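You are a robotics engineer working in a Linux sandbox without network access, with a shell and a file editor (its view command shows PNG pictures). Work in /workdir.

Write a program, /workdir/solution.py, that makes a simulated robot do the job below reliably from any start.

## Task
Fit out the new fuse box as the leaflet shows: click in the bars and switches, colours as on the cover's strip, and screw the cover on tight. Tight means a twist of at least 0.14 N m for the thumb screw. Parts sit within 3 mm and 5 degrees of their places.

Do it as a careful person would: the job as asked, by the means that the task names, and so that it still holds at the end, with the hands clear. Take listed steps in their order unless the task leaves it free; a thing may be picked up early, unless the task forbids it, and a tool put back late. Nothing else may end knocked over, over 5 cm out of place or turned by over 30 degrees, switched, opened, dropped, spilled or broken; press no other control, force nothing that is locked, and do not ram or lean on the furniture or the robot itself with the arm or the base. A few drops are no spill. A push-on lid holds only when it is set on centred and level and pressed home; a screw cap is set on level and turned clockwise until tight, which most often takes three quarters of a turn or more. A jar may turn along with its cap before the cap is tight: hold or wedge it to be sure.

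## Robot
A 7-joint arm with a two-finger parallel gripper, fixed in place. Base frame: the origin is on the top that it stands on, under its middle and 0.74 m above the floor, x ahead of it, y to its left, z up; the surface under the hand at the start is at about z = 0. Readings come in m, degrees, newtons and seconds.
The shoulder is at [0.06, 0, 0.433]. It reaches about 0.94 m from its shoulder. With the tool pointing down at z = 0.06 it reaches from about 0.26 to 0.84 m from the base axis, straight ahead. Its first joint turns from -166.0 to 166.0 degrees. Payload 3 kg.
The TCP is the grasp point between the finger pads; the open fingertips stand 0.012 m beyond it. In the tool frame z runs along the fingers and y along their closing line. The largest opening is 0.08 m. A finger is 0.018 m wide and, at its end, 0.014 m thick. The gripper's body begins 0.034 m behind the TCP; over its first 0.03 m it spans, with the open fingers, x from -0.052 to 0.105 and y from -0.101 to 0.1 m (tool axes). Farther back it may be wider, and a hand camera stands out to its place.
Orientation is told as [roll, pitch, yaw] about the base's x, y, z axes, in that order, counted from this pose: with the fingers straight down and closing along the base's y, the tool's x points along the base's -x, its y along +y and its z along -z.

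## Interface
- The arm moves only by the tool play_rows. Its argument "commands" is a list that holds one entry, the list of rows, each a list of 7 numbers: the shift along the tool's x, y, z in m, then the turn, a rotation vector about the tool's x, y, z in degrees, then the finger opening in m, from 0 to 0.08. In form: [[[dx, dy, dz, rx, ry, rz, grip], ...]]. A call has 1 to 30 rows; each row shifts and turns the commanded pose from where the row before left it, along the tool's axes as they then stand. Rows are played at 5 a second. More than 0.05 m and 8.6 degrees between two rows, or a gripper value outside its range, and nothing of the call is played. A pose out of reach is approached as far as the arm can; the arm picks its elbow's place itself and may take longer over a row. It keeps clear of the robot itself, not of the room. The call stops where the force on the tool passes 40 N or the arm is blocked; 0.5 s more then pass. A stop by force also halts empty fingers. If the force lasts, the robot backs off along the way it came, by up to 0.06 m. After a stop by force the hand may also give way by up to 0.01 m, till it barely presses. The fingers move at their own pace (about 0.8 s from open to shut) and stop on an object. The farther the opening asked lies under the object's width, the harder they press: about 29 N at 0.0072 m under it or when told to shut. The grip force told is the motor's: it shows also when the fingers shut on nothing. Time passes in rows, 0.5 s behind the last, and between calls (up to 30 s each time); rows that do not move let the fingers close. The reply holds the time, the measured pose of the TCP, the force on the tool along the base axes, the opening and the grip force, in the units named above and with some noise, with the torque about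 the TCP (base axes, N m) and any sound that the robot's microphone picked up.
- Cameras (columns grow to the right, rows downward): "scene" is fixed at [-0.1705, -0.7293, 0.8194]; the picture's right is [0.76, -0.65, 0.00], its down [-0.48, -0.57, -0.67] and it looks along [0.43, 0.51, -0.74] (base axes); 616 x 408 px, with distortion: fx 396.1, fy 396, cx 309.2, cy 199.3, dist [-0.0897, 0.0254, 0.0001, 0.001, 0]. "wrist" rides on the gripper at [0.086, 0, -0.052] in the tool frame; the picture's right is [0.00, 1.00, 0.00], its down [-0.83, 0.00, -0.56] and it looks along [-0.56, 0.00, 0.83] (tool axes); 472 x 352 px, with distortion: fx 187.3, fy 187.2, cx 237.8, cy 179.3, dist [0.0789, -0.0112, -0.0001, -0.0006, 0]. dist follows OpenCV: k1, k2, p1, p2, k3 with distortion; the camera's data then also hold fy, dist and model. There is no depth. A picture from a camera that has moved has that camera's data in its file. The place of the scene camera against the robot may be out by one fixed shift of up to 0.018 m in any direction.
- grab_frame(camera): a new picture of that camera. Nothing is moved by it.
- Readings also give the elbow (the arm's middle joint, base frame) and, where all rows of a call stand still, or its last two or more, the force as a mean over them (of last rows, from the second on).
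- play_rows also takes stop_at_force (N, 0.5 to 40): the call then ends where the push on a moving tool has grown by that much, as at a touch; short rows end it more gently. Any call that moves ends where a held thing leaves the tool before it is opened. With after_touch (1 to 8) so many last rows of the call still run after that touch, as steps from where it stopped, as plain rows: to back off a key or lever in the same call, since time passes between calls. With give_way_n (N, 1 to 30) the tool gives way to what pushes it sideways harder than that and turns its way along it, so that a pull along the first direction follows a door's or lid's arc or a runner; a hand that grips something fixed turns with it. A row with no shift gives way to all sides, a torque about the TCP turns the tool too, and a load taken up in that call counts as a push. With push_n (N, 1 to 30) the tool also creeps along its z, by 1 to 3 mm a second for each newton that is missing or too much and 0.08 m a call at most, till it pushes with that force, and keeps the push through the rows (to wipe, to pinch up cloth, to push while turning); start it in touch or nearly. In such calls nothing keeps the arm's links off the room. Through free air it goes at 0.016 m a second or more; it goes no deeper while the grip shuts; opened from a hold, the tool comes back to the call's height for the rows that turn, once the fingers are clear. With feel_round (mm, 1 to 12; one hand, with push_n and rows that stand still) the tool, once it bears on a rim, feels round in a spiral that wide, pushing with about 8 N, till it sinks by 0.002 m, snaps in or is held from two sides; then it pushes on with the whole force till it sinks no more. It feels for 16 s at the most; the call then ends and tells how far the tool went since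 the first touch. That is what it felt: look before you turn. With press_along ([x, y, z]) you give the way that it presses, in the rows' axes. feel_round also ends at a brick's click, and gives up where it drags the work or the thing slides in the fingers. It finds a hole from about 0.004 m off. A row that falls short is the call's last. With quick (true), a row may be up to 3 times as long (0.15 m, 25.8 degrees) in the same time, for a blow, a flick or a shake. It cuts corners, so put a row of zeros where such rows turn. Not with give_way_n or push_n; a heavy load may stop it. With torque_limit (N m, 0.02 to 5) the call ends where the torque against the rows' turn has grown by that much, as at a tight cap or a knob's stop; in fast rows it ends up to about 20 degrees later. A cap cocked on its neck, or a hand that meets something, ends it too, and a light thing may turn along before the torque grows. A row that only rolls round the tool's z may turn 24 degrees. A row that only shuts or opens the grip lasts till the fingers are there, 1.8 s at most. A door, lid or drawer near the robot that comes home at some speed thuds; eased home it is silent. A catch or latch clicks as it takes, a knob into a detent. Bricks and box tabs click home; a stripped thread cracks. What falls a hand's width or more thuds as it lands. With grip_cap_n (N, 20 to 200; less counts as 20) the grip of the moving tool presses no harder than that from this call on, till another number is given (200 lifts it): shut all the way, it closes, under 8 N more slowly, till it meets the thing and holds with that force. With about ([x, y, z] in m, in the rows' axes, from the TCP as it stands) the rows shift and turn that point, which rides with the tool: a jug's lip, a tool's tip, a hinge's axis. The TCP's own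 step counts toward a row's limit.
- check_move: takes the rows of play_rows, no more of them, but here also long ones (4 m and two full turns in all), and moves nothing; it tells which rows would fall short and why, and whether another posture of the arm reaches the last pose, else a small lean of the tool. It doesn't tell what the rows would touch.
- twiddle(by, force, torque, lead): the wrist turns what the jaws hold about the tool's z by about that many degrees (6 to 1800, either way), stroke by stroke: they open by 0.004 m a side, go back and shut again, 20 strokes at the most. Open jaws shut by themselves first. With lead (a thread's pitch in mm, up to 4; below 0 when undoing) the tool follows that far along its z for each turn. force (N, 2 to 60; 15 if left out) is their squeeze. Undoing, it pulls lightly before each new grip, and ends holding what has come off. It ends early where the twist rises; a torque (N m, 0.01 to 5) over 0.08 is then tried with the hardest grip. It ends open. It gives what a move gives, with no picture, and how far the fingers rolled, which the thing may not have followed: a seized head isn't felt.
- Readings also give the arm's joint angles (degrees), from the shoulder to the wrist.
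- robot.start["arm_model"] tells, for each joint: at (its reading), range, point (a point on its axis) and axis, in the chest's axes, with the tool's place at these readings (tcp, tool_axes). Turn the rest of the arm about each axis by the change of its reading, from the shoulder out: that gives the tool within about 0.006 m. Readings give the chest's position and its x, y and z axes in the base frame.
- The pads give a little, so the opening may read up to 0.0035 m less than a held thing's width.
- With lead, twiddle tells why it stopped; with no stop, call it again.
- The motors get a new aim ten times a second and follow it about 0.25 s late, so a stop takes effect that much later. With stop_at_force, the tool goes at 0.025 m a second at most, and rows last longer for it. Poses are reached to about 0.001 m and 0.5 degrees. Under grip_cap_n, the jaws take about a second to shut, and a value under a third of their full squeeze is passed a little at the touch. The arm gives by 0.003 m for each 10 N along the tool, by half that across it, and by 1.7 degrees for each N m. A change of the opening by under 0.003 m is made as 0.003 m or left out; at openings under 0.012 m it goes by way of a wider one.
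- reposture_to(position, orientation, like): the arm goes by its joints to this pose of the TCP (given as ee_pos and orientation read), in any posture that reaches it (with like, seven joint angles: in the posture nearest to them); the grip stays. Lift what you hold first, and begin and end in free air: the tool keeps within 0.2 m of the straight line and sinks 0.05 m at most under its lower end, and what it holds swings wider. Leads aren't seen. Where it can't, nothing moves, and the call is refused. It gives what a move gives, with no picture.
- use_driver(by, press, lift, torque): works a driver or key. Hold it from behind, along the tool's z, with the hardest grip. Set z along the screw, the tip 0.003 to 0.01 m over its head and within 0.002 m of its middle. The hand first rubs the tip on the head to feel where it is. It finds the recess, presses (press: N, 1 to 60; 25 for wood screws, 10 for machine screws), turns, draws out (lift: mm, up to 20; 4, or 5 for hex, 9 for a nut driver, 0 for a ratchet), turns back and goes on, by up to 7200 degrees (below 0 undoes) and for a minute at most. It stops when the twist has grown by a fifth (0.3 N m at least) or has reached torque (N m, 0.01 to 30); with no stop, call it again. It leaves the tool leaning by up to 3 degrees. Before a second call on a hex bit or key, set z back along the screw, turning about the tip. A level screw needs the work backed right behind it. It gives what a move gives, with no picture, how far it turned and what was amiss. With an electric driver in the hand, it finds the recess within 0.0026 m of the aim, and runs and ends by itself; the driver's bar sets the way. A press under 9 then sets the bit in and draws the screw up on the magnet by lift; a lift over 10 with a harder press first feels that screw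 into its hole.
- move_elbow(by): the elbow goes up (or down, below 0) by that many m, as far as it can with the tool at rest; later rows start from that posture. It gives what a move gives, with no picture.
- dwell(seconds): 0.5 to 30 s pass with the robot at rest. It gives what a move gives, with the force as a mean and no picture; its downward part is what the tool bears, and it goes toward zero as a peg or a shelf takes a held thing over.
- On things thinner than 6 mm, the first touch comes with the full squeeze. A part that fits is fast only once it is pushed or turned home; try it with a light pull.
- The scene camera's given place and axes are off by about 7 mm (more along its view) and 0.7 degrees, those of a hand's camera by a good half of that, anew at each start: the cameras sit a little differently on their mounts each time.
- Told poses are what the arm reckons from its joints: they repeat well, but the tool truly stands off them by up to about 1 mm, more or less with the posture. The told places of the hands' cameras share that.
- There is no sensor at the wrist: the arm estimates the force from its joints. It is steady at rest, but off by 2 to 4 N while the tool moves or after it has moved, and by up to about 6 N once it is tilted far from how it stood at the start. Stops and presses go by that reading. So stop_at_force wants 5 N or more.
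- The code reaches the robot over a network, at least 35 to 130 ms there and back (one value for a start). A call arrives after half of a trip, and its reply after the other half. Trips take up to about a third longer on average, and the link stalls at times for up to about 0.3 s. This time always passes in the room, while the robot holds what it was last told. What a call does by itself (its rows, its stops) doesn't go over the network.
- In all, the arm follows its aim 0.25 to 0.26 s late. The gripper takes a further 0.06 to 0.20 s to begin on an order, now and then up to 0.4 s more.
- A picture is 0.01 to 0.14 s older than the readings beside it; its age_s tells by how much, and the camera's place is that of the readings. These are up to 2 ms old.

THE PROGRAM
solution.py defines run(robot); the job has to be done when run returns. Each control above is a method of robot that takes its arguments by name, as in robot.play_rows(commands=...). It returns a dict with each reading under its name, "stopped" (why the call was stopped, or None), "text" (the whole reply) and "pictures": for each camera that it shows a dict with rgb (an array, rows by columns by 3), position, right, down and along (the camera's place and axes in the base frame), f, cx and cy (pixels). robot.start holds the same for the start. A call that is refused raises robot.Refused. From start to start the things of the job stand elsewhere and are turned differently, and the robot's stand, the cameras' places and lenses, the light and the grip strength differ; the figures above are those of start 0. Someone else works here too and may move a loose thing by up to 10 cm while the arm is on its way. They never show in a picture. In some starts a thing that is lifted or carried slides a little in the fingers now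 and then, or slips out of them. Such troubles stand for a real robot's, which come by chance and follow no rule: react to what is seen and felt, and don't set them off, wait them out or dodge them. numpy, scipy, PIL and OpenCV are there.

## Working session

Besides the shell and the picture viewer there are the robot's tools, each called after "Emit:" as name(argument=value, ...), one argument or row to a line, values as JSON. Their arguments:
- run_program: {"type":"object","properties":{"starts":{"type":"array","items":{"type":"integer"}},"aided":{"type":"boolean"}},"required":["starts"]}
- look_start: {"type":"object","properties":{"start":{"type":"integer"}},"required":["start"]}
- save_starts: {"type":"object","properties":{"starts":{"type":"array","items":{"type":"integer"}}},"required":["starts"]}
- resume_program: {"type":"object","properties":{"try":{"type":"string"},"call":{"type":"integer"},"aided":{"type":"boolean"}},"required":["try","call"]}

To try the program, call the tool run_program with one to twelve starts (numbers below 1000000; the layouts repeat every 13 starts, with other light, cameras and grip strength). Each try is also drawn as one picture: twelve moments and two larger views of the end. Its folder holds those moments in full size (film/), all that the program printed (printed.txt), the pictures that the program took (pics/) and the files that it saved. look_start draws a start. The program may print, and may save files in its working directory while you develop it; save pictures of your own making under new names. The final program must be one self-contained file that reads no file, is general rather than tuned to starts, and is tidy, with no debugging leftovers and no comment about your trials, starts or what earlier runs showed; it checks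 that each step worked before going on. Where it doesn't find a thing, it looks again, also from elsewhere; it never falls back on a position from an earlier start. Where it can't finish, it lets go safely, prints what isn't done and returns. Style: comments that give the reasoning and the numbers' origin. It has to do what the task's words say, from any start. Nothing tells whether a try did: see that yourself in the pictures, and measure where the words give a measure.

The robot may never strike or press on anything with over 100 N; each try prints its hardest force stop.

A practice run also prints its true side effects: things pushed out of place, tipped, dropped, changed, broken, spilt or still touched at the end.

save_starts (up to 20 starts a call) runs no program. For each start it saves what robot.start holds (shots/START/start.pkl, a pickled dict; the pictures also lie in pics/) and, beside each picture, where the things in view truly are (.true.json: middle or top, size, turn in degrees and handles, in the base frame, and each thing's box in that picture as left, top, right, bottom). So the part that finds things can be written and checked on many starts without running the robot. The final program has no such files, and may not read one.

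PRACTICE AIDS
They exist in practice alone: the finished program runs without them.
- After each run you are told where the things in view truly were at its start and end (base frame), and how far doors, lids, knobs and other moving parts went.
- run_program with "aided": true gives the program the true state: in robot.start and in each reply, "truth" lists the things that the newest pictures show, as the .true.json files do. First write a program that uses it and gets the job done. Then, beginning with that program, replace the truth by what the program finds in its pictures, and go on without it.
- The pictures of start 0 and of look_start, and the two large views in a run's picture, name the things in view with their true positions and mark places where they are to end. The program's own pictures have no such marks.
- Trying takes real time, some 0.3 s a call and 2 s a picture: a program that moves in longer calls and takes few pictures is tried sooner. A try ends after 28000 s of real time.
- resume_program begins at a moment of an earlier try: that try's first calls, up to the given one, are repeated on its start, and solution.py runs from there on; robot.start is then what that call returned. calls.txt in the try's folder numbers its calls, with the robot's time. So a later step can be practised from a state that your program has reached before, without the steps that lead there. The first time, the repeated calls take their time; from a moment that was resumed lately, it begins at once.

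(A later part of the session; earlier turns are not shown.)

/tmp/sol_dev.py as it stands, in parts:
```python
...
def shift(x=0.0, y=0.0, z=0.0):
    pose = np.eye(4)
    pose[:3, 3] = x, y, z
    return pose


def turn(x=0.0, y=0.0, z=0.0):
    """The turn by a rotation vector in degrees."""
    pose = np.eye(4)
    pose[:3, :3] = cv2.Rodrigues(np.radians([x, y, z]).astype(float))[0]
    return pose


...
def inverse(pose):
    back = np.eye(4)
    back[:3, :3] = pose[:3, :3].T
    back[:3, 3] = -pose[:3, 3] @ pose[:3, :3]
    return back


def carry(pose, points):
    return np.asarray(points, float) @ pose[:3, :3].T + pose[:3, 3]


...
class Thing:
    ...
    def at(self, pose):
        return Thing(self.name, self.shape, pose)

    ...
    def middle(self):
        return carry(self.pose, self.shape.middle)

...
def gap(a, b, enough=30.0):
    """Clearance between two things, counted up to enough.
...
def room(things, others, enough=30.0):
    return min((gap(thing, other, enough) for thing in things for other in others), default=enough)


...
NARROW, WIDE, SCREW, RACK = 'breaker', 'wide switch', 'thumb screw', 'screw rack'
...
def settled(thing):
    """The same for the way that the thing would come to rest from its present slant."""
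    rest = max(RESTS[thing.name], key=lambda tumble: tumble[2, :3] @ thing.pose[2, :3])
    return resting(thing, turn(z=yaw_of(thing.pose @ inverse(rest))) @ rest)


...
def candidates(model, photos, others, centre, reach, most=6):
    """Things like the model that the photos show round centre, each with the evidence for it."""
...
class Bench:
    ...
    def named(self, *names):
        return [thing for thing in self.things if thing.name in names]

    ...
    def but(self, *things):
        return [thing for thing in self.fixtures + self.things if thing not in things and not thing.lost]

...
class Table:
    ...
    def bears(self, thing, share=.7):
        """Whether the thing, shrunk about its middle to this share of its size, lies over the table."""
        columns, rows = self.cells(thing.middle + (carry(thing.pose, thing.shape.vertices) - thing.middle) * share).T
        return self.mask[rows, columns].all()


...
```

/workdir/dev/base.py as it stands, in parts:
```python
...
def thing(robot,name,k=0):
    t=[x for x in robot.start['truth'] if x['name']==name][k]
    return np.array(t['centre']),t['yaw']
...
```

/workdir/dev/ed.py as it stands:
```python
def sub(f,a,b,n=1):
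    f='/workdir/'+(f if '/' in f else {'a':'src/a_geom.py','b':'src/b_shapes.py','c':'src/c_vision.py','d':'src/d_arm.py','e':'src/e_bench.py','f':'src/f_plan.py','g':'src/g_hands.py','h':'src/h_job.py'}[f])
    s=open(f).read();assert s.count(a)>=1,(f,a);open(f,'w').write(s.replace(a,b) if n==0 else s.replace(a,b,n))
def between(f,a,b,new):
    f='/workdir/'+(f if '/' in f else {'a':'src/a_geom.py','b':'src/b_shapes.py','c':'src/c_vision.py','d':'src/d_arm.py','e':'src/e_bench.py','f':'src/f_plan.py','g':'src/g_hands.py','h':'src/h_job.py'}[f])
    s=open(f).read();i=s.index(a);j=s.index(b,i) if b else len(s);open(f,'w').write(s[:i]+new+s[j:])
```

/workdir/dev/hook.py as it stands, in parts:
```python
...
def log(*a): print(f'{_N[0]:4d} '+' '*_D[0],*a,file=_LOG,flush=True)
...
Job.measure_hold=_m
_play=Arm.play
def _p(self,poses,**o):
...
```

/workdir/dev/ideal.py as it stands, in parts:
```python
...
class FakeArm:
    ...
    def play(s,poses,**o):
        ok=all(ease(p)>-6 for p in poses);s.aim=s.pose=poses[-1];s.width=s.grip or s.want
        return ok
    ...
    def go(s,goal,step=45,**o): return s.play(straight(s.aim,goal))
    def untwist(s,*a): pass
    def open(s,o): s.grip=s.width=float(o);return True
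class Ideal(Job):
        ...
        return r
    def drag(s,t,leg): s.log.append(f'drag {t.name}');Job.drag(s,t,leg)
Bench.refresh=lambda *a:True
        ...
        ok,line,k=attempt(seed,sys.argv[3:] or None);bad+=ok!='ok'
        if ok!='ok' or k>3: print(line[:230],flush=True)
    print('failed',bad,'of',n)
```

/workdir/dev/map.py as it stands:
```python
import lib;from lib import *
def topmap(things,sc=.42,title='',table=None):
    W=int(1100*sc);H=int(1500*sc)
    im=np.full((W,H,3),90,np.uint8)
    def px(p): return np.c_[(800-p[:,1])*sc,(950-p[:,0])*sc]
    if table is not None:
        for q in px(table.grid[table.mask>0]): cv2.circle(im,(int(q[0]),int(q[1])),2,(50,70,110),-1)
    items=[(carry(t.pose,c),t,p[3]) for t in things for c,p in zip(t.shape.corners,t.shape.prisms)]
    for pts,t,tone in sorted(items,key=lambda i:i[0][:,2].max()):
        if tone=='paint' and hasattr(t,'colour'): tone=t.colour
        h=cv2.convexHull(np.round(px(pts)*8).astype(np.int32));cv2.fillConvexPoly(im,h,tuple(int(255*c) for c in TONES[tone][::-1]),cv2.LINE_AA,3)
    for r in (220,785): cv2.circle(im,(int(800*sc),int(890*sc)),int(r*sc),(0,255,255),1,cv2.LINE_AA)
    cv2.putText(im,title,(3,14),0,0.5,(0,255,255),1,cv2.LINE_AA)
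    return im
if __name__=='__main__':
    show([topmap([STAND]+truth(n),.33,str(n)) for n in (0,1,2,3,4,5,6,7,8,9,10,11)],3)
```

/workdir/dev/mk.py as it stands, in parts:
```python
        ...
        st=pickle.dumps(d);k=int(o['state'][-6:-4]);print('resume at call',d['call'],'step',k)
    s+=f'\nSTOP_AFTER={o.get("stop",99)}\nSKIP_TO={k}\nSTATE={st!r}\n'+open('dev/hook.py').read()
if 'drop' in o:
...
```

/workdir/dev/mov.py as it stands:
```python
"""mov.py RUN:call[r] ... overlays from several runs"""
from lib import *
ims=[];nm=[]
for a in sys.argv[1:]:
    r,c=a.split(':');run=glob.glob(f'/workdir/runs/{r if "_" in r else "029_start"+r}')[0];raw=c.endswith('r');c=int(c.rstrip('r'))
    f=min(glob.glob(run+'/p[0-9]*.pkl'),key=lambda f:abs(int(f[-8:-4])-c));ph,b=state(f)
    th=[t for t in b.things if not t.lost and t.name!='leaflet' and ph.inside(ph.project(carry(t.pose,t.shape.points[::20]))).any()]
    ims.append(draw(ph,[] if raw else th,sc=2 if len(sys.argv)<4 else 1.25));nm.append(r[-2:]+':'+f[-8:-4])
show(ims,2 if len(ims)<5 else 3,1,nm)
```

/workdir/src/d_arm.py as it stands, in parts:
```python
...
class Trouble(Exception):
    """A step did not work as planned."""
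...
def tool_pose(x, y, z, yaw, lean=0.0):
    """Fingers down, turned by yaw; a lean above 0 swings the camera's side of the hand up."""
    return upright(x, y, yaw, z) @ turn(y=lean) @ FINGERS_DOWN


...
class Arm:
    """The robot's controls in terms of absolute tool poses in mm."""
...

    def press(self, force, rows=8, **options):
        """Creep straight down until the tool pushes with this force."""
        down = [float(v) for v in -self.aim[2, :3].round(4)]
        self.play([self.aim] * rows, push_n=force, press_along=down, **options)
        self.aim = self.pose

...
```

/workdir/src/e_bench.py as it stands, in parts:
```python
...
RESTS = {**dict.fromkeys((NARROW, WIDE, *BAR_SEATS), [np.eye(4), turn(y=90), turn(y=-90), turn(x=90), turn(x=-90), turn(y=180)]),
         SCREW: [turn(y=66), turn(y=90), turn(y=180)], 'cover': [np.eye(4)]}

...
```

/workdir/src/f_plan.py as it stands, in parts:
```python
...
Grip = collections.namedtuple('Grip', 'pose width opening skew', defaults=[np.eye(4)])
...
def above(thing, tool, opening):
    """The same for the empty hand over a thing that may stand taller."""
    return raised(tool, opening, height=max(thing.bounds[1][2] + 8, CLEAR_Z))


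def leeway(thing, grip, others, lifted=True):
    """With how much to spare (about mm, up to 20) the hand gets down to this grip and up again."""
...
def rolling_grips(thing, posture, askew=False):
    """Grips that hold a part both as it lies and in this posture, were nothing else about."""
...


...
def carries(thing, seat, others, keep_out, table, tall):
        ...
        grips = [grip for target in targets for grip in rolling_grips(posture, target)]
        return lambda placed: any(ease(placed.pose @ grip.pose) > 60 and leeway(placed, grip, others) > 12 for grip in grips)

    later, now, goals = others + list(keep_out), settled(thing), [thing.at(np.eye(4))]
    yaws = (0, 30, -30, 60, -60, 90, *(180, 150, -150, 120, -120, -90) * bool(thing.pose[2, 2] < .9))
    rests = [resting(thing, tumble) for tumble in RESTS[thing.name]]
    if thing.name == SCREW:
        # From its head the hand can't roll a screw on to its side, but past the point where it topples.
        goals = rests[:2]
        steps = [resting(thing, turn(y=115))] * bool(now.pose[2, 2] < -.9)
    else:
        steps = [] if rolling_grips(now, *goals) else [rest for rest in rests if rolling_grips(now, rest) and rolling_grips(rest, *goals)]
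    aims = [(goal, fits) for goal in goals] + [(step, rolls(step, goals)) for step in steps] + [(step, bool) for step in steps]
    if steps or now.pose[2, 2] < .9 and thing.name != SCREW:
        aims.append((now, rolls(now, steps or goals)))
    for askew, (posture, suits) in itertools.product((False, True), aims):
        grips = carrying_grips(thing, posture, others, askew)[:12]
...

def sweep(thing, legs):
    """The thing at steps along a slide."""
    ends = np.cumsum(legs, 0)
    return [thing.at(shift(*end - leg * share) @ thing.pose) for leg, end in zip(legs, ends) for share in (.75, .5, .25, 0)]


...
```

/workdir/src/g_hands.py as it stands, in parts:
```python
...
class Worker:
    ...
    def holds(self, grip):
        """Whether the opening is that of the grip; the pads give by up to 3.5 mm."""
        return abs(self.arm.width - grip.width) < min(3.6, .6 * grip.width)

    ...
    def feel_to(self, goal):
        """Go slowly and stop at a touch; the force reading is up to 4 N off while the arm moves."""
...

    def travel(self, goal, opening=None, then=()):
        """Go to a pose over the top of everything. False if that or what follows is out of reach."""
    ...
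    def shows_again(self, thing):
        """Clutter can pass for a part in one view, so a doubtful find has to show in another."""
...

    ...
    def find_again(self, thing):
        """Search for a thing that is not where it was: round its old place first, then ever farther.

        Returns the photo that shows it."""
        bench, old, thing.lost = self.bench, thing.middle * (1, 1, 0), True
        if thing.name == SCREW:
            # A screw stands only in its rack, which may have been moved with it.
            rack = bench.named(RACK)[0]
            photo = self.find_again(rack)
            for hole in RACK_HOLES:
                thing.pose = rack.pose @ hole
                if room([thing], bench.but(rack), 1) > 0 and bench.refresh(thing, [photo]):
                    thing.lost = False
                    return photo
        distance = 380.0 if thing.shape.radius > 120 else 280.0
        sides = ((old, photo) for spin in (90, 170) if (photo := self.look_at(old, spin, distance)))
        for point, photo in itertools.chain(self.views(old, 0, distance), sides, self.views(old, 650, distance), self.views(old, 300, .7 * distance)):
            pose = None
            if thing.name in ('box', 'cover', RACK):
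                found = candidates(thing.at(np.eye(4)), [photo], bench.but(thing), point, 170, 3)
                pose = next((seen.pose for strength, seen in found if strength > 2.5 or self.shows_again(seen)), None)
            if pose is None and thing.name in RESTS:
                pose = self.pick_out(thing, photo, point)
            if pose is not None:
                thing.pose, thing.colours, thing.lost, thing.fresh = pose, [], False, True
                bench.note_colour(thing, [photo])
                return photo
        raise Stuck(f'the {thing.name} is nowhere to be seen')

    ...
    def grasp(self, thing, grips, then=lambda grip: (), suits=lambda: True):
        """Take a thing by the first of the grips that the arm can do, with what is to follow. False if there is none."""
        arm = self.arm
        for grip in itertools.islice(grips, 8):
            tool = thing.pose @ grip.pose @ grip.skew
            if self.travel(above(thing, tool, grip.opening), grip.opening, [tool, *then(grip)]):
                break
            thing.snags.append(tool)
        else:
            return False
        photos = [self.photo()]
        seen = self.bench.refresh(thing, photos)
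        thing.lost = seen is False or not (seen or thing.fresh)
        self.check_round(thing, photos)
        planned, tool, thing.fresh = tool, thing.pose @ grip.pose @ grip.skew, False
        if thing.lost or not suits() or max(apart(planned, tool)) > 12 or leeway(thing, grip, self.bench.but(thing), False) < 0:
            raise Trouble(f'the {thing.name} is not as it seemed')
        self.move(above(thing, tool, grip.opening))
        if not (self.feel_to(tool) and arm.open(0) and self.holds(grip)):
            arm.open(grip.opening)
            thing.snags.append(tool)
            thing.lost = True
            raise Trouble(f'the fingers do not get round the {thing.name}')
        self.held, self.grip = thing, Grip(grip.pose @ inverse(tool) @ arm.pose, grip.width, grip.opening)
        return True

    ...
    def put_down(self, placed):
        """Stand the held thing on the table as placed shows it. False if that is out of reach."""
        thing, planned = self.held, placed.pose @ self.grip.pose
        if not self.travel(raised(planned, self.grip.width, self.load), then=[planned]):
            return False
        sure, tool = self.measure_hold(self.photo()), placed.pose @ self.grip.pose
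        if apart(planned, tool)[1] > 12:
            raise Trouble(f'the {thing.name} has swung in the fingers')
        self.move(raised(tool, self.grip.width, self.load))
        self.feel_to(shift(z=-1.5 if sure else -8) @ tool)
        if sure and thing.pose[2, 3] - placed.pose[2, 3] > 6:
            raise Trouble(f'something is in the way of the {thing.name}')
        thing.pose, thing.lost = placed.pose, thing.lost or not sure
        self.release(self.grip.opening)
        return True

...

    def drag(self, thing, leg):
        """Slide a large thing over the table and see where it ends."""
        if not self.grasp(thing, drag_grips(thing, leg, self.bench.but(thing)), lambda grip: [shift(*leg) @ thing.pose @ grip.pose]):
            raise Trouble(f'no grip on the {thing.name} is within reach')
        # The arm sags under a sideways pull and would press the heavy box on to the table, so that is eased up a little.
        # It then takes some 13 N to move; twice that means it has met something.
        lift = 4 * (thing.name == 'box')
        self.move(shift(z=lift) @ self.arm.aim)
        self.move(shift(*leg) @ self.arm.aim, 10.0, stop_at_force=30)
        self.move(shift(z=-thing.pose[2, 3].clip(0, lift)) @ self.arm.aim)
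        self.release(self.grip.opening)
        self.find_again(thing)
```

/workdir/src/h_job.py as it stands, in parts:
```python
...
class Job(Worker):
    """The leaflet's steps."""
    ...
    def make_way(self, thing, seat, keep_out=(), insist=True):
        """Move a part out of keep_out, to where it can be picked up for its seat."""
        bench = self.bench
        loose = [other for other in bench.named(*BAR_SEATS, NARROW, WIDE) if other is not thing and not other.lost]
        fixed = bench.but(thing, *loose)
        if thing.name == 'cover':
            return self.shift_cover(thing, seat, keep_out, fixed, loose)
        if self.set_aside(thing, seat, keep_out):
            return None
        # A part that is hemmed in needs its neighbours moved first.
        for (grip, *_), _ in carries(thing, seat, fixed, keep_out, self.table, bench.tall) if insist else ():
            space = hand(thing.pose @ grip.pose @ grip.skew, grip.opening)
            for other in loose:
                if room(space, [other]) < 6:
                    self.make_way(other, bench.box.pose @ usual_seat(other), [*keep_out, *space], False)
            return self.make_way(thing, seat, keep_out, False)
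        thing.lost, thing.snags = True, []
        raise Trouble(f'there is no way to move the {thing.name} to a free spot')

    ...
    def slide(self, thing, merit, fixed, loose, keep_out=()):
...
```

```bash
cd /workdir; for r in 030_start43 030_start46; do echo == $r; dev/lg $r 200 | grep "DROP\|pin \|found\|NEAREST\|TROUBLE\|GAVE\|SHORT\|put_down\|TRUTH\|END\|REFUSED\|Error" | sed -E 's/box frame.*//; s/array//' | cut -c1-140 | head -120; done
```

```text
== 030_start43
 34 found cover@[160.8 431.7 0 0 0 -71.4]
 34 NEAREST TRUTH [(1, 'front cover', 0)]
 43 put_down busbar@[527.9 246 0 0 0 -98.7]
 44 DROP busbar [437.9 5.7 141.3] 
 45 TROUBLE the busbar has slipped
 61 pin 12 [438.5 5.7 11.1] -> (([438.4, 5.6, 11.5]), [0.0, 0.0, 1.0], np.float64(4.8)) cpu 32
 61 found busbar@[438.4 5.6 0 0 0 90.4]
 61 NEAREST TRUTH [(1, 'busbar', 0)]
 70 put_down busbar@[528.4 245.6 0 0 0 -98.6]
 88 put_down neutral bar@[433.6 316.6 0 0 0 -158.6]
 106 put_down earth bar@[366.7 339.8 0 0 0 -98.6]
 107 DROP earth bar [487.5 100.1 150 ] 
 108 TROUBLE the earth bar has slipped
 125 pin 12 [487.5 99.9 14.7] -> (([487.5, 100 , 14.5]), [0.0, -0.0, 1.0], np.float64(3.7)) cpu 56
 125 found earth bar@[487.5 100 0 0 0 90.7]
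 125 NEAREST TRUTH [(1, 'earth bar', 0)]
 134 put_down earth bar@[367.5 340 0 0 0 -98.5]
 163 found box@[367 86.7 0 0 0 -98.3]
 163 NEAREST TRUTH [(0, 'back box', 0)]
 182 found box@[370.6 107.7 0 0 0 -98.3]
 182 NEAREST TRUTH [(1, 'back box', 0)]
 193 DROP neutral bar [433.3 316.9 138.1] 
 194 TROUBLE the neutral bar has slipped
 212 pin 12 [421.8 337.8 5.3] -> (([422.1, 337.5, 6 ]), [-0.0, 1.0, 0.0], np.float64(4.6)) cpu 93
 212 found neutral bar@[429.1 324.7 6 28.5 -111.1 -111.2]
 212 NEAREST TRUTH [(1, 'neutral bar', 90)]
 221 put_down neutral bar@[436.4 335.1 6 64.5 -76.3 -76.3]
 241 put_down neutral bar@[410.7 346.5 40 30 86.3 -30 ]
 242 DROP neutral bar [403.9 346.5 156.2] 
 243 TROUBLE the neutral bar has slipped
 261 pin 12 [423.8 338.3 5.4] -> (([424.1, 338.2, 6 ]), [-0.0, -1.0, 0.0], np.float64(3.6)) cpu 122
 261 found neutral bar@[438.3 335.5 6 -74 -61.4 61.4]
 261 NEAREST TRUTH [(0, 'neutral bar', 90)]
 271 put_down neutral bar@[412.7 347.2 40 105.2 -36.5 105.2]
 292 put_down neutral bar@[454.1 338.2 0 0 0 81.6]
 338 DROP earth bar [367.4 340.8 138.2] 
 339 TROUBLE the earth bar has slipped
 356 pin 12 [353.3 343 5.6] -> (([354.1, 342.5, 6 ]), [0.0, 1.0, 0.0], np.float64(4.5)) cpu 146
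 356 found earth bar@[367.4 336.9 6 56.9 -85.8 -85.8]
 356 NEAREST TRUTH [(1, 'earth bar', 90)]
 365 put_down earth bar@[285.1 421.1 40 -40.3 83.3 40.3]
 367 REFUSED reposture_to it found no way there; nothing moved
 369 REFUSED reposture_to it found no way there; nothing moved
 376 REFUSED reposture_to it found no way there; nothing moved
 384 put_down earth bar@[324.1 432.5 0 0 0 -98.4]
 407 DROP earth bar [438.5 157.9 137.5] 
 408 TROUBLE the earth bar has slipped
 425 pin 12 [414 162.3 23 ] -> (([414.3, 162.1, 23.4]), [-0.01, 1.0, -0.1], np.float64(3.7)) cpu 164
 425 found earth bar@[428.6 159.8 24.8 69.1 -80.1 -73.1]
 425 NEAREST TRUTH [(1, 'earth bar', 90)]
 425 TROUBLE there is no way to move the earth bar to a free spot
 441 pin 12 [414.5 162.2 23.1] -> (([414.4, 162.1, 23.4]), [0.0, 1.0, -0.1], np.float64(3.0)) cpu 185
 441 found earth bar@[428.6 159.8 24.8 68.3 -80.5 -72.9]
 441 NEAREST TRUTH [(2, 'earth bar', 90)]
 441 TROUBLE there is no way to move the earth bar to a free spot
 458 pin 12 [414.5 162.1 23.4] -> (([414.6, 162.1, 23.7]), [-0.01, 0.99, -0.12], np.float64(3.5)) cpu 207
 458 found earth bar@[428.8 159.7 25.3 69.4 -81.2 -72.7]
 458 NEAREST TRUTH [(2, 'earth bar', 90)]
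 458 TROUBLE there is no way to move the earth bar to a free spot
 474 pin 12 [414.3 162.1 23.5] -> (([414.4, 162.1, 23.7]), [0.0, 0.99, -0.11], np.float64(3.3)) cpu 230
 474 found earth bar@[428.6 159.8 25.3 68.7 -80.9 -72.6]
 474 NEAREST TRUTH [(1, 'earth bar', 90)]
 474 TROUBLE there is no way to move the earth bar to a free spot
 491 pin 12 [414.4 162.2 23.1] -> (([414.5, 162.2, 23.3]), [0.0, 1.0, -0.1], np.float64(3.8)) cpu 253
 491 found earth bar@[428.8 160 24.8 68.6 -80.4 -72.6]
 491 NEAREST TRUTH [(2, 'earth bar', 90)]
 491 TROUBLE there is no way to move the earth bar to a free spot
 507 pin 12 [414.3 161.9 23.4] -> (([414.5, 161.8, 23.7]), [-0.0, 0.99, -0.15], np.float64(3.6)) cpu 274
 507 found earth bar@[428.7 159.4 25.8 70.6 -82.8 -71.6]
 507 NEAREST TRUTH [(2, 'earth bar', 90)]
 507 TROUBLE there is no way to move the earth bar to a free spot
 524 pin 12 [414.3 162.3 22.9] -> (([414.3, 162.1, 23.1]), [0.0, 0.99, -0.11], np.float64(3.8)) cpu 296
 524 found earth bar@[428.5 159.9 24.7 68.8 -80.7 -72.4]
 524 NEAREST TRUTH [(2, 'earth bar', 90)]
 524 TROUBLE there is no way to move the earth bar to a free spot
 540 pin 12 [414.2 162.2 23.4] -> (([414.5, 162.1, 23.6]), [0.0, 0.99, -0.12], np.float64(3.5)) cpu 318
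 540 found earth bar@[428.8 159.8 25.3 69.2 -81.3 -72.1]
 540 NEAREST TRUTH [(2, 'earth bar', 90)]
 540 TROUBLE there is no way to move the earth bar to a free spot
 557 pin 12 [414 162.1 23.5] -> (([414.3, 162.1, 23.8]), [-0.0, 0.99, -0.11], np.float64(3.7)) cpu 339
 557 found earth bar@[428.6 159.8 25.3 69 -80.6 -72.7]
 557 NEAREST TRUTH [(1, 'earth bar', 90)]
 557 TROUBLE there is no way to move the earth bar to a free spot
 573 pin 12 [414.2 162 23.1] -> (([414.4, 161.9, 23.4]), [-0.0, 0.99, -0.1], np.float64(3.8)) cpu 361
 573 found earth bar@[428.6 159.6 24.9 68.9 -80.5 -72.9]
 573 NEAREST TRUTH [(1, 'earth bar', 90)]
 573 TROUBLE there is no way to move the earth bar to a free spot
 573 GAVE UP there is no way to move the earth bar to a free spot
 588 TRUTH []
 651 DROP wide switch [340.6 -292.8 173.3] 
 652 TROUBLE the wide switch has slipped
 668 pin 12 [364.2 -316.3 34.2] -> (([364 , -316.2, 34.7]), [0.0, 0.0, 1.0], np.float64(5.2)) cpu 402
 668 found wide switch@[364 -316.2 0 0 0 -79.9]
 668 NEAREST TRUTH [(0, 'trip unit', 0)]
 699 TROUBLE the breaker is not as it seemed
 711 DROP breaker [487 32.1 194.9] 
 712 TROUBLE the breaker has slipped
 729 pin 12 [491 -6.8 15.8] -> (([491 , -6.8, 15.8]), [0.98, -0.19, 0.0], np.float64(4.4)) cpu 446
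 729 found breaker@[487.5 -41.3 15.7 -77.9 -57.6 -65.4]
 729 NEAREST TRUTH [(1, 'black circuit breaker', 90)]
 789 DROP breaker [425.2 -451.9 178.6] 
 790 TROUBLE the breaker has slipped
 808 pin 12 [444.1 -540.8 8.4] -> (([444 , -540.8, 8.8]), [-1.0, -0.0, -0.0], np.float64(5.1)) cpu 484
 808 found breaker@[451.5 -506.9 8.8 78.4 62.9 -78.4]
 808 NEAREST TRUTH [(0, 'blue circuit breaker', 90)]
 835 TROUBLE there is no way to move the breaker to a free spot
 851 pin 12 [491.2 -6.7 15.4] -> (([491.2, -6.7, 15.4]), [0.98, -0.19, 0.01], np.float64(4.3)) cpu 531
 851 found breaker@[487.5 -41.2 15.1 -77.7 -57.4 -65.7]
 851 NEAREST TRUTH [(1, 'black circuit breaker', 90)]
 851 TROUBLE there is no way to move the breaker to a free spot
 868 pin 12 [491 -6.7 15.5] -> (([491 , -6.7, 15.5]), [0.98, -0.19, 0.01], np.float64(4.2)) cpu 575
 868 found breaker@[487.3 -41.3 15.2 -77.6 -57.4 -65.7]
 868 NEAREST TRUTH [(1, 'black circuit breaker', 90)]
 868 TROUBLE there is no way to move the breaker to a free spot
 884 pin 12 [491.2 -6.7 15 ] -> (([491.1, -6.7, 15 ]), [0.98, -0.19, 0.01], np.float64(4.2)) cpu 618
 884 found breaker@[487.5 -41.2 14.7 -77.6 -57.3 -65.8]
 884 NEAREST TRUTH [(1, 'black circuit breaker', 90)]
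 884 TROUBLE there is no way to move the breaker to a free spot
 900 pin 12 [491.2 -6.8 15.4] -> (([491.2, -6.8, 15.4]), [0.98, -0.19, 0.01], np.float64(4.2)) cpu 655
 900 found breaker@[487.6 -41.3 15 -77.5 -57.4 -65.9]
== 030_start46
 33 found cover@[62.6 434.8 0 0 0 -75.6]
 33 NEAREST TRUTH [(1, 'front cover', 0)]
 45 put_down busbar@[546.4 -352.6 0 0 0 -50.4]
 64 put_down neutral bar@[452.8 235.1 0 0 0 -80.4]
 82 put_down earth bar@[472.3 298.3 0 0 0 -80.4]
 110 found box@[297.9 75 0 0 0 -80.6]
 110 NEAREST TRUTH [(1, 'back box', 0)]
 129 found box@[340.9 170.7 0 0 0 -80.9]
 129 NEAREST TRUTH [(0, 'back box', 0)]
 140 put_down neutral bar@[453.5 385.2 0 0 0 -20.9]
 141 DROP neutral bar [453.8 234.6 151.3] 
 142 TROUBLE the neutral bar has slipped
 159 pin 12 [453.2 232.5 16.3] -> (([453.2, 232.5, 16.3]), [0.0, 0.01, 1.0], np.float64(3.4)) cpu 44
 159 found neutral bar@[453 232.5 1.8 0.5 0.3 101.4]
 159 NEAREST TRUTH [(1, 'neutral bar', 0)]
 225 DROP earth bar [472.8 298 137.3] 
 226 TROUBLE the earth bar has slipped
 243 pin 7 [474.4 297.3 15.6] -> (([474.6, 297.2, 16.1]), [0.0, 0.03, 1.0], np.float64(3.1)) cpu 69
 243 found earth bar@[474.1 297.1 1.6 1.5 1.4 97.9]
 243 NEAREST TRUTH [(1, 'earth bar', 0)]
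 252 put_down earth bar@[474.6 297.2 0 0 0 -80.8]
 300 DROP busbar [509 -326.3 151.1] 
 301 TROUBLE the busbar has slipped
 319 pin 12 [548.4 -352.3 -2.1] -> (([547.4, -353 , 11.5]), [-0.0, -0.0, 1.0], np.float64(4.3)) cpu 94
 319 found busbar@[547.4 -353 0 0 0 129.7]
 319 NEAREST TRUTH [(1, 'busbar', 0)]
 330 DROP busbar [469.7 -94.5 165 ] 
 331 TROUBLE the busbar has slipped
 348 pin 12 [452.6 -151 -0.2] -> (([452.4, -150.7, 11.5]), [0.0, 0.0, 1.0], np.float64(4.7)) cpu 115
 348 found busbar@[452.4 -150.7 0 0 0 149.7]
 348 NEAREST TRUTH [(1, 'busbar', 0)]
 382 DROP wide switch [250 -331.5 183.8] 
 383 TROUBLE the wide switch has slipped
 401 pin 12 [216.8 -390.8 17.4] -> (([216.7, -390.8, 17.8]), [-1.0, -0.0, -0.0], np.float64(4.8)) cpu 154
 401 found wide switch@[225 -357 17.8 79.3 62.2 -79.3]
 401 NEAREST TRUTH [(0, 'mains isolator', 90)]
 410 put_down wide switch@[98.3 -376.2 17.8 113.6 24.9 -113.6]
 436 pin 12 [64.3 -389.8 17.2] -> (([64.1, -389.8, 17.8]), [-1.0, -0.0, -0.0], np.float64(4.4)) cpu 199
 436 found wide switch@[94.6 -373.1 17.8 111.1 28.5 -111.1]
 436 NEAREST TRUTH [(0, 'mains isolator', 90)]
 445 put_down wide switch@[64.1 -389.8 0 0 0 8.4]
 599 DROP breaker [378.2 -318.2 193.9] 
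 600 TROUBLE the breaker has slipped
 616 pin 12 [338.8 -399.1 8.4] -> (([338.7, -399.1, 8.8]), [-1.0, -0.0, -0.0], np.float64(4.8)) cpu 247
 616 found breaker@[341.2 -364.4 8.8 72.3 67.3 -72.3]
 616 NEAREST TRUTH [(1, 'black circuit breaker', 90)]
 625 put_down breaker@[244.1 -312.2 8.8 -4 89.9 4 ]
 647 put_down breaker@[278.7 -309.1 0 0 0 69.1]
 697 DROP breaker [428 -363.6 173.7] 
 698 TROUBLE the breaker has slipped
 716 pin 12 [442.3 -367.7 34.7] -> (([442.3, -367.7, 34.7]), [-0.0, -0.0, 1.0], np.float64(5.1)) cpu 289
 716 found breaker@[442.3 -367.7 0 0 0 -77.1]
 716 NEAREST TRUTH [(1, 'yellow circuit breaker', 0)]
 751 DROP breaker [159.2 -516.9 173 ] 
 752 TROUBLE the breaker has slipped
 770 pin 12 [159 -520.9 34.8] -> (([158.9, -520.9, 34.8]), [-0.0, 0.0, 1.0], np.float64(4.9)) cpu 322
 770 found breaker@[158.9 -520.9 0 0 0 -114.1]
 770 NEAREST TRUTH [(0, 'blue circuit breaker', 0)]
 885 DROP thumb screw [437.8 -228.1 145.6] 
 886 TROUBLE the thumb screw has slipped
 902 found screw rack@[608.3 -262 0 0 0 10.1]
 902 NEAREST TRUTH [(173, 'thumb screw', 0)]
 918 pin 9 [450.2 -233.6 18.6] -> (([441.3, -225.9, 22.4]), [-0.41, -0.06, 0.91], np.float64(1.8)) cpu 359
 918 found thumb screw@[445.5 -221.5 9.3 28.6 14.6 -138.7]
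 918 NEAREST TRUTH [(4, 'thumb screw', 0)]
1024 DROP thumb screw [480.6 -154 165.5] 
1025 TROUBLE the thumb screw has slipped
1048 found screw rack@[621.8 -260 0 0 0 9.7]
1048 NEAREST TRUTH [(437, 'mains isolator', 0)]
1064 pin 12 [529.5 -194.3 11.1] -> (([529.7, -194.5, 10.8]), [-1.0, 0.0, -0.0], np.float64(2.3)) cpu 396
1064 found thumb screw@[543.1 -189 10.8 115 22.7 -115 ]
1064 NEAREST TRUTH [(332, 'mains isolator', 0)]
1076 TROUBLE the fingers do not get round the thumb screw
1166 found screw rack@[434.8 -252.9 0 0 0 82.5]
1166 NEAREST TRUTH [(349, 'mains isolator', 0)]
1166 found thumb screw@[435.6 -227.3 8 0 0 82.5]
1166 NEAREST TRUTH [(323, 'mains isolator', 0)]
1172 TROUBLE the thumb screw is not as it seemed
1178 found screw rack@[435 -252.9 0 0 0 82.5]
1178 NEAREST TRUTH [(349, 'mains isolator', 0)]
1192 pin 12 [529.7 -194.5 10.8] -> (([529.7, -194.5, 10.8]), [-1.0, 0.0, -0.0], np.float64(2.2)) cpu 407
1192 found thumb screw@[543.1 -189 10.8 115 22.7 -115 ]
1192 NEAREST TRUTH [(332, 'mains isolator', 0)]
1201 put_down thumb screw@[527.5 -301.4 2.4 46.2 54.2 -71.1]
1202 DROP thumb screw [519.8 -198.6 132.3] 
1203 TROUBLE the thumb screw has slipped
1210 found screw rack@[434.9 -253 0 0 0 82.5]
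1210 NEAREST TRUTH [(349, 'mains isolator', 0)]
1226 pin 12 [500.6 -207.6 14.2] -> (([501 , -207.6, 14.5]), [-0.0, 0.0, -1.0], np.float64(2.0)) cpu 418
1226 found thumb screw@[501 -207.6 29 22.6 178.6 0 ]
1226 NEAREST TRUTH [(328, 'mains isolator', 0)]
1235 put_down thumb screw@[501 -207.6 29 175.8 38.6 0 ]
1258 TROUBLE the fingers do not get round the thumb screw
1265 found screw rack@[434.7 -252.8 0 0 0 82.4]
1265 NEAREST TRUTH [(349, 'mains isolator', 0)]
1281 pin 12 [501.9 -206.7 14 ] -> (([502.3, -206.7, 14.5]), [-0.0, 0.0, -1.0], np.float64(2.1)) cpu 427
1281 found thumb screw@[502.3 -206.7 29 29.1 177.6 0 ]
1281 NEAREST TRUTH [(328, 'mains isolator', 0)]
1290 put_down thumb screw@[502.3 -206.7 29 177.1 32.2 0 ]
1291 DROP thumb screw [504.6 -206.2 132.6] 
1292 TROUBLE the thumb screw has slipped
1335 found screw rack@[434.8 -253 0 0 0 82.5]
1335 NEAREST TRUTH [(349, 'mains isolator', 0)]
1351 pin 10 [492.9 -202.9 14.1] -> (([493.3, -203 , 14.5]), [-0.0, -0.0, -1.0], np.float64(2.3)) cpu 437
1351 found thumb screw@[493.3 -203 29 -107 144.7 0 ]
1351 NEAREST TRUTH [(321, 'mains isolator', 0)]
1360 put_down thumb screw@[493.3 -233 29 176.6 34.6 0 ]
1361 DROP thumb screw [495.5 -202 132.6] 
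1362 TROUBLE the thumb screw has slipped
1368 found screw rack@[434.5 -253.1 0 0 0 82.4]
1368 NEAREST TRUTH [(349, 'mains isolator', 0)]
1384 pin 12 [518.1 -209 10.5] -> (([518.2, -209.2, 10.8]), [-1.0, 0.0, 0.0], np.float64(2.7)) cpu 447
1384 found thumb screw@[532.3 -212.3 10.8 -120.7 13.1 120.7]
1384 NEAREST TRUTH [(338, 'mains isolator', 0)]
1393 put_down thumb screw@[516 -286.1 2.4 46.2 54.2 -71.1]
1416 TROUBLE the fingers do not get round the thumb screw
1423 found screw rack@[435.1 -252.8 0 0 0 82.5]
1423 NEAREST TRUTH [(349, 'mains isolator', 0)]
1440 pin 12 [510.8 -309.1 9.9] -> (([510.9, -309.2, 10.8]), [-1.0, 0.0, -0.0], np.float64(2.7)) cpu 458
1440 found thumb screw@[506.4 -295.4 10.8 55.9 76.9 -55.9]
```

```bash
cd /workdir; dev/lh 030_start46 1064 1078 210 | cut -c1-210; echo ...; dev/lh 030_start46 1226 1260 210; echo ...; dev/lh 030_start46 1384 1540 210 | grep -v "find_again\|pick_out\|NEAREST\|untwist"
```

```text
1064 pin 12 [529 -194 11] -> (array([529, -194, 10]), [-1, 0, -0], np.float64(2.3)) cpu 396
1064 NEAREST TRUTH [(332, 'mains isolator', 0)]
1064 fit_screw 133.00
1064 NO REACH
1064 make_way thumb screw@[543 -189 10 115 22 -115 ] [361 39 68 0 0 -80]
1064 set_aside thumb screw@[543 -189 10 115 22 -115 ] [361 39 68 0 0 -80] []
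1067 untwist [-68, 33, 46, 136, 74, 0, -127] -> [-78, 38, 52, 142, 42, -6, -102]
1068 untwist [-78, 38, 52, 142, 42, -6, -102] -> [-78, 38, 52, 142, 43, -6, -102]
1071 untwist [-77, 43, 51, 141, 41, -9, -103] -> [-76, 41, 37, 143, -24, -10, -46]
1072 untwist [-76, 41, 37, 143, -24, -10, -46] -> [-75, 41, 33, 140, -46, -9, -26]
1075 > {'saf': 9} [517 -199 27] F [0, -2, -1] w 34 STOP touch
1076 TROUBLE the fingers do not get round the thumb screw
1077 find_again thumb screw@[543 -188 10 114 24 -114 ]
1077 find_again screw rack@[621 -260 0 0 0 9]
...
1226 pin 12 [500 -207 14] -> (array([501 , -207, 14]), [-0, 0, -1], np.float64(2.0)) cpu 418
1226 NEAREST TRUTH [(328, 'mains isolator', 0)]
1226 fit_screw 133.00
1226 NO REACH
1226 make_way thumb screw@[501 -207 29 22 178 0 ] [361 39 68 0 0 -80]
1226 set_aside thumb screw@[501 -207 29 22 178 0 ] [361 39 68 0 0 -80] []
1229 untwist [4, 27, -26, 132, 11, 30, -45] -> [-18, 24, -5, 132, -7, 30, -32]
1234 > {'saf': 9} [504 -207 17] F [1, -3, 0] w 34 
1235 grip [-2 0 11 -44 -164 -3] w 19 q [-18, 45, -5, 124, -7, 18, -30]
1235 put_down thumb screw@[501 -207 29 175 38 0 ]
1238 untwist [-9, 22, -13, 137, 41, 23, 64] -> [-37, 22, 11, 139, 18, 18, 80]
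1239 untwist [-37, 22, 11, 139, 18, 18, 80] -> [-37, 22, 11, 139, 18, 18, 80]
1242 hold True 0.64 [-2 1 11 -44 -164 -3]
1244 > {'saf': 9} [499 -210 17] F [0, -3, -0] w 19 
1247 fit_screw 133.00
1247 NO REACH
1247 make_way thumb screw@[501 -207 29 175 38 0 ] [361 39 68 0 0 -80]
1247 set_aside thumb screw@[501 -207 29 175 38 0 ] [361 39 68 0 0 -80] []
1249 untwist [-39, 23, 12, 139, 16, 17, 81] -> [-39, 23, 12, 139, 16, 17, 81]
1251 untwist [-77, 33, 39, 143, -32, 3, -36] -> [-62, 27, 35, 143, 28, 2, -84]
1256 > {'saf': 9} [499 -208 26] F [-2, -2, -0] w 18 
1258 TROUBLE the fingers do not get round the thumb screw
1259 find_again thumb screw@[501 -207 29 176 37 0 ]
1259 find_again screw rack@[434 -253 0 0 0 82]
...
1384 pin 12 [518 -209 10] -> (array([518, -209, 10]), [-1, 0, 0], np.float64(2.7)) cpu 447
1384 fit_screw 133.00
1384 NO REACH
1384 make_way thumb screw@[532 -212 10 -120 13 120] [361 39 68 0 0 -80]
1384 set_aside thumb screw@[532 -212 10 -120 13 120] [361 39 68 0 0 -80] []
1392 > {'saf': 9} [507 -206 17] F [0, -2, -0] w 34 
1393 grip [-6 0 25 115 -0 -137] w 20 q [-29, 46, 4, 132, 5, -9, -20]
1393 put_down thumb screw@[516 -286 2 46 54 -71]
1400 hold True 0.77 [-7 0 25 122 -0 -131]
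1402 > {'saf': 9} [520 -306 20] F [-1, -1, 0] w 20 
1405 fit_screw 133.00
1415 > {'saf': 9} [522 -307 29] F [2, -3, -0] w 35 STOP touch
1416 TROUBLE the fingers do not get round the thumb screw
1440 pin 12 [510 -309 9] -> (array([510, -309, 10]), [-1, 0, -0], np.float64(2.7)) cpu 458
1440 fit_screw 133.00
1440 NO REACH
1440 make_way thumb screw@[506 -295 10 55 76 -55] [361 39 68 0 0 -80]
1440 set_aside thumb screw@[506 -295 10 55 76 -55] [361 39 68 0 0 -80] []
1448 > {'saf': 9} [514 -319 17] F [0, -1, -1] w 34 
1449 grip [-6 -0 25 0 -80 -0] w 19 q [-38, 50, 2, 111, 8, 27, 28]
1449 put_down thumb screw@[508 -296 2 46 54 -71]
1455 hold True 0 [-6 0 25 0 -80 -0]
1457 > {'saf': 9} [512 -318 18] F [-0, -1, 0] w 19 STOP touch
1460 fit_screw 133.00
1469 > {'saf': 9} [513 -322 15] F [-0, -3, -0] w 34 
1470 grip [-2 0 28 -0 -30 0 ] w 20 q [-49, 59, 8, 91, 15, 59, 26]
1470 bring [133 0 68 0 0 -165 ] 0 15
1478 hold True 0 [-2 -0 28 -0 -23 0 ]
1480 > {'saf': 9} [362 38 111] F [0, -4, -0] w 20 
1481 hold True 0.89 [-2 0 28 -0 -23 -0]
1484 > {'push_n': 5, 'feel_round': 3} [362 38 98] F [1, -3, -1] w 20 STOP it sank and bears again, or is held from two sides  | the tool went since the first touch: [0.0001, -0.0005, -0.0046]
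1486 === step 20 clock 2794 cpu 463
1487 tighten 133.00
1495 > {'saf': 9} [361 40 97] F [-1, -3, -0] w 32 
1514 > twiddle {'by': 60, 'force': 40, 'torque': 0, 'lead': 0.8} [362 40 99] F [-0, -2, -1] w 32  | fingers rolled: 60 | strokes: 1
1516 > twiddle {'by': 60, 'force': 40, 'torque': 0, 'lead': 0.8} [361 40 99] F [0, -2, 1] w 32  | fingers rolled: 60 | strokes: 1
1518 > twiddle {'by': 60, 'force': 40, 'torque': 0, 'lead': 0.8} [362 40 98] F [-0, -3, -1] w 32  | fingers rolled: 60 | strokes: 1
1520 > twiddle {'by': 60, 'force': 40, 'torque': 0, 'lead': 0.8} [361 39 99] F [-0, -0, -1] w 32  | fingers rolled: 60 | strokes: 1
1522 > twiddle {'by': 60, 'force': 40, 'torque': 0, 'lead': 0.8} [361 40 98] F [-1, -2, -1] w 32  | fingers rolled: 60 | strokes: 1
1524 > twiddle {'by': 60, 'force': 40, 'torque': 0, 'lead': 0.8} [361 39 98] F [0, -2, -1] w 32  | fingers rolled: 60 | strokes: 1
1526 > twiddle {'by': 60, 'force': 40, 'torque': 0, 'lead': 0.8} [361 40 98] F [0, -2, -1] w 32  | fingers rolled: 60 | strokes: 1
1528 > twiddle {'by': 60, 'force': 40, 'torque': 0, 'lead': 0.8} [361 40 99 ] F [-1, -2, -0] w 32  | fingers rolled: 60 | strokes: 1
1530 > twiddle {'by': 60, 'force': 40, 'torque': 0, 'lead': 0.8} [361 39 98] F [-1, -1, 0] w 32 STOP the twist at the wrist rose to the torque asked for  | fingers rolled: 51 | strokes: 2
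1532 > twiddle {'by': 60, 'force': 40, 'torque': 0, 'lead': 0.8} [361 39 98] F [0, -1, 0] w 32 STOP the twist at the wrist rose to the torque asked for  | fingers rolled: 2 | strokes: 2
1534 tight True [-5, 14, 0, 165, -52, 0, -77]
1535 END photos 194 cpu 464 clock 2992.0
```

```bash
cd /workdir; sed -n 1254,1262p runs/030_start46/calls.txt | cut -c1-250; export OMP_NUM_THREADS=1; python dev/mov.py 030_start46:1253 030_start46:1281r 030_start46:902 030_start43:425 030_start43:729 030_start46:1412
```

```text
1254 2433.0 s grab_frame
1255 2433.8 s play_rows
1256 2439.7 s play_rows
1257 2440.7 s play_rows
1258 2441.7 s play_rows
1259 2443.5 s play_rows
1260 2445.5 s play_rows
1261 2446.5 s reposture_to
1262 2448.7 s play_rows
```

View /workdir/v/a.png

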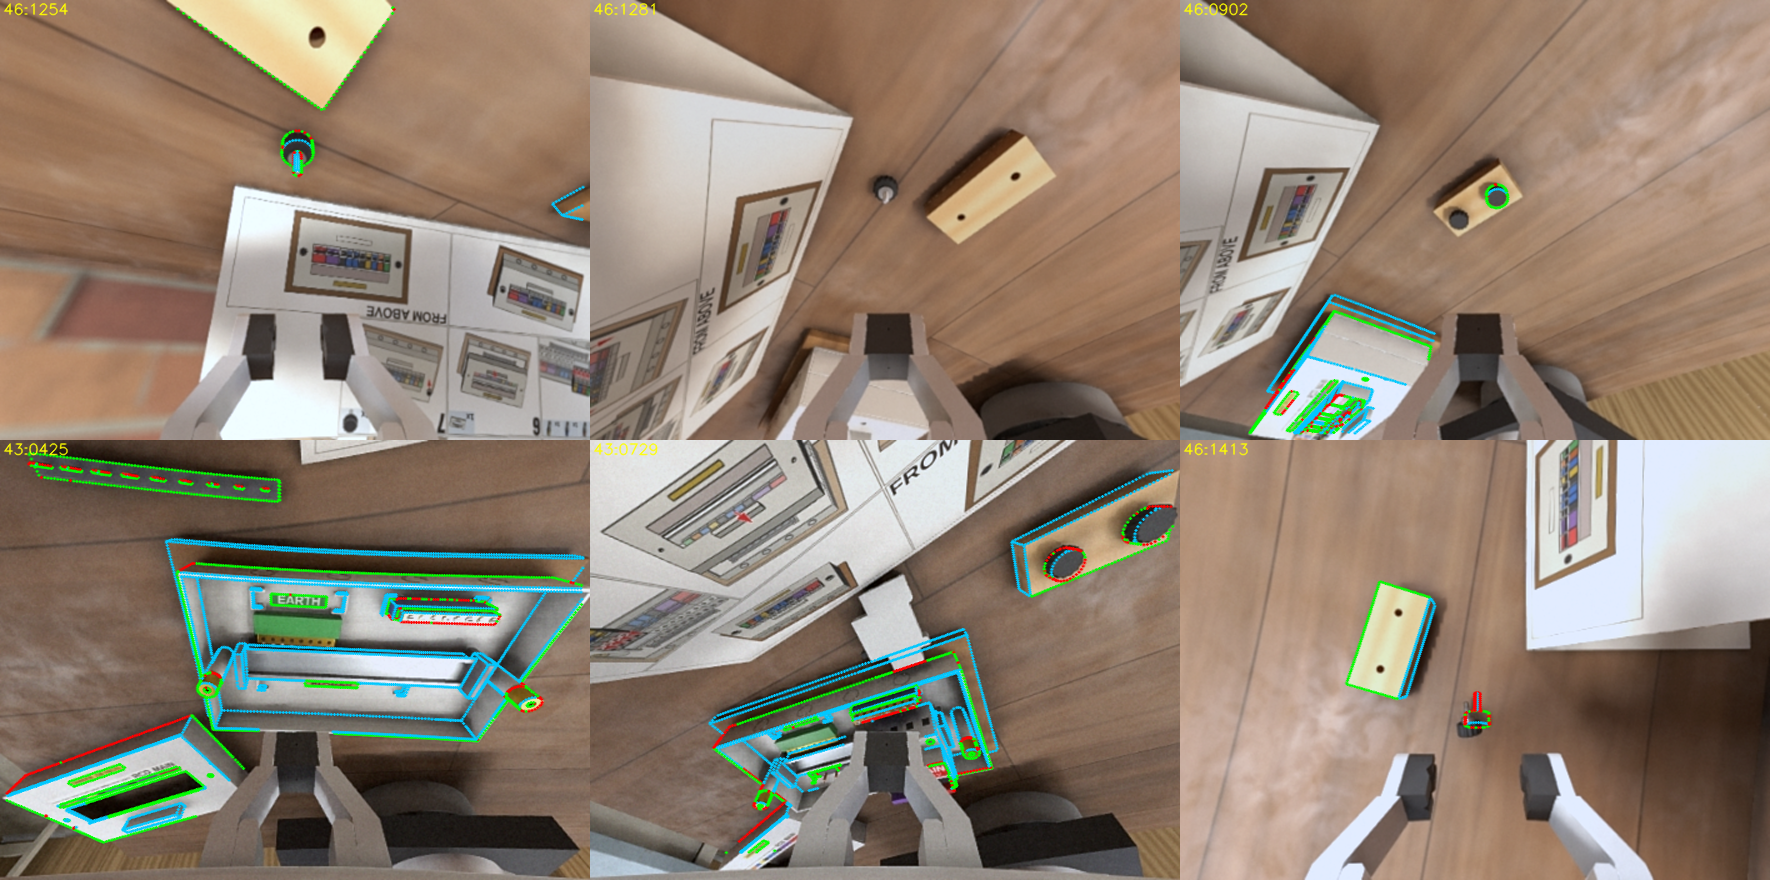

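```bash
cd /workdir; export OMP_NUM_THREADS=1; cat > dev/e_.py <<'E'
from ed import *
sub('e',"SCREW: [turn(y=66), turn(y=90), turn(y=180)]","SCREW: [turn(y=90), turn(y=180)]")
sub('f',"goals = rests[:2]","goals = rests[:1]")
sub('f','def sweep(','''def nudges(thing, others, table):
    """Ways to draw a part out of a corner with the shut fingertips pressed on its top: their poses, and the slide.

    Short slides to where the part can be gripped come first, then those that gain the most room."""
    points = carry(thing.pose, thing.shape.points)
    top = shift(*thing.middle[:2], points[np.linalg.norm((points - thing.middle)[:, :2], axis=1) < 20, 2].max() + 14)
    presses = [Grip(inverse(thing.pose) @ top @ tool_pose(0, 0, 0, yaw, lean), 0, 0) for lean in (0, 15, -15, 30) for yaw in range(0, 360, 15)]
    presses = [press for press in presses if leeway(thing, press, others, False) > 2]
    grips, ways = rolling_grips(thing, settled(thing))[::3], []
    # What it touches already may guide it.
    margins = {other: min(3, gap(thing, other) - 4) for other in others}
    for heading in range(0, 360, 6):
        usable = presses
        for length in range(15, 241, 15):
            leg = turn(z=heading)[:3, 0] * length
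            moved = thing.at(shift(*leg) @ thing.pose)
            if not table.bears(moved, 0) or any(gap(moved, other, 4) < margin for other, margin in margins.items()):
                break
            usable = [press for press in usable if leeway(moved, press, others, False) > 2]
            free = usable and sum(leeway(moved, grip, others) > 12 for grip in grips) > 2
            if usable:
                ways.append((1000 * free + 2 * room([moved], others) - length / 4, usable, leg))
    for _, usable, leg in sorted(ways, key=lambda way: -way[0])[:3]:
        yield from ((thing.pose @ press.pose, leg) for press in usable[:3])


def sweep(''')
sub('d','''    def press(self, force, rows=8, **options):
        """Creep straight down until the tool pushes with this force."""''','''    def press(self, force, rows=8, slide=np.zeros(3), **options):
        """Creep straight down until the tool pushes with this force, and keep that up through a slide."""''')
sub('d',"self.play([self.aim] * rows, push_n","self.play([shift(*slide * k / rows) @ self.aim for k in range(1, rows + 1)], push_n")
sub('g','''        return abs(self.arm.width - grip.width) < min(3.6, .6 * grip.width)''','''        return max(grip.width - 3.8, .5) < self.arm.width < grip.width + min(3.6, .6 * grip.width)''')
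sub('g','''                found = candidates(thing.at(np.eye(4)), [photo], bench.but(thing), point, 170, 3)
                pose = next((seen.pose for strength, seen in found if strength > 2.5 or self.shows_again(seen)), None)''',
'''                found = candidates(thing.at(np.eye(4)), [photo], bench.but(thing, *bench.named(SCREW)), point, 170, 3)
                pose = next((seen.pose for strength, seen in found
                             if self.table.bears(seen, 0) and (strength > 2.5 or self.shows_again(seen))), None)''')
sub('g',"thing.pose, thing.lost = placed.pose, thing.lost or not sure","thing.pose, thing.lost = placed.pose, thing.lost or not sure or thing.name == SCREW")
sub('g','''    def drag(self''','''    def nudge(self, thing):
        """Slide a part that no grip can get at. The pads have more hold on it than the table has."""
        arm, thing.lost, thing.snags = self.arm, True, []
        for tool, leg in nudges(thing, self.bench.but(thing), self.table):
            if self.travel(above(thing, tool, 0), 0, [tool, shift(*leg) @ tool]):
                self.feel_to(tool)
                arm.press(7)
                arm.press(7, min(30, round(np.linalg.norm(leg) / 4)), leg)
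                thing.pose = shift(*leg) @ thing.pose
                return

    def drag(self''')
sub('h','''        thing.lost, thing.snags = True, []
        raise Trouble''','''        self.nudge(thing)
        raise Trouble''')
sub('g',"raise Trouble(f'the fingers do not get round the {thing.name}')","raise Trouble(f'the fingers do not get round the {thing.name}')")
sub('dev/hook.py',"_play=Arm.play","""_op=Arm.open
def _o(self,w):
    r=_op(self,w)
    if w==0: log('shut',round(self.width,1))
    return r
Arm.open=_o
_play=Arm.play""")
sub('dev/ideal.py',"    def untwist(s,*a): pass","    def untwist(s,*a): pass\n    def press(s,*a): pass")
sub('dev/ideal.py',"    def drag(s,t,leg)","""    def nudge(s,t):
        m=t.middle;Job.nudge(s,t)
        if np.linalg.norm(t.middle-m)>1: s.log.append(f'nudge{(t.middle-m)[:2].round()}')
    def drag(s,t,leg)""")
sub('dev/ideal.py',"if ok!='ok' or k>3:","if ok!='ok' or k>4 or 'nudge' in line:")
E
(cd dev; python e_.py); (timeout 570 python dev/ideal.py 0 50 screw > /tmp/i1.txt 2>&1 &  timeout 570 python dev/ideal.py 190 100 bar busbar wide narrow > /tmp/i2.txt 2>&1; wait); cut -c1-170 /tmp/i1.txt /tmp/i2.txt
```

```text
197 48 breaker [ 475. -105.   70.   -4.  180.    0.] cpu 55 ok nudge[-41.  18.] lost brea>[404. -87.  70. -58. 170.   0.] brea>[ 371. -292.   41.   -5.  125. -125.] brea>
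210 33 wide switch [ 356. -275.   69.  101.  149.   -0.] cpu 10 FAIL the arm was stopped on its way wide>[ 500. -490.   41.   85.  -35.  -35.]
233 28 neutral bar [905. 219.   6. -75. -59.  59.] cpu 11 FAIL stuck lost lost
239 46 neutral bar [469. 218.   6.  82.  43.  43.] cpu 118 FAIL there is no way to move the neutral bar to a free spot nudge[36. 26.] lost nudge[-14.  -5.] lost nudge[14.
```

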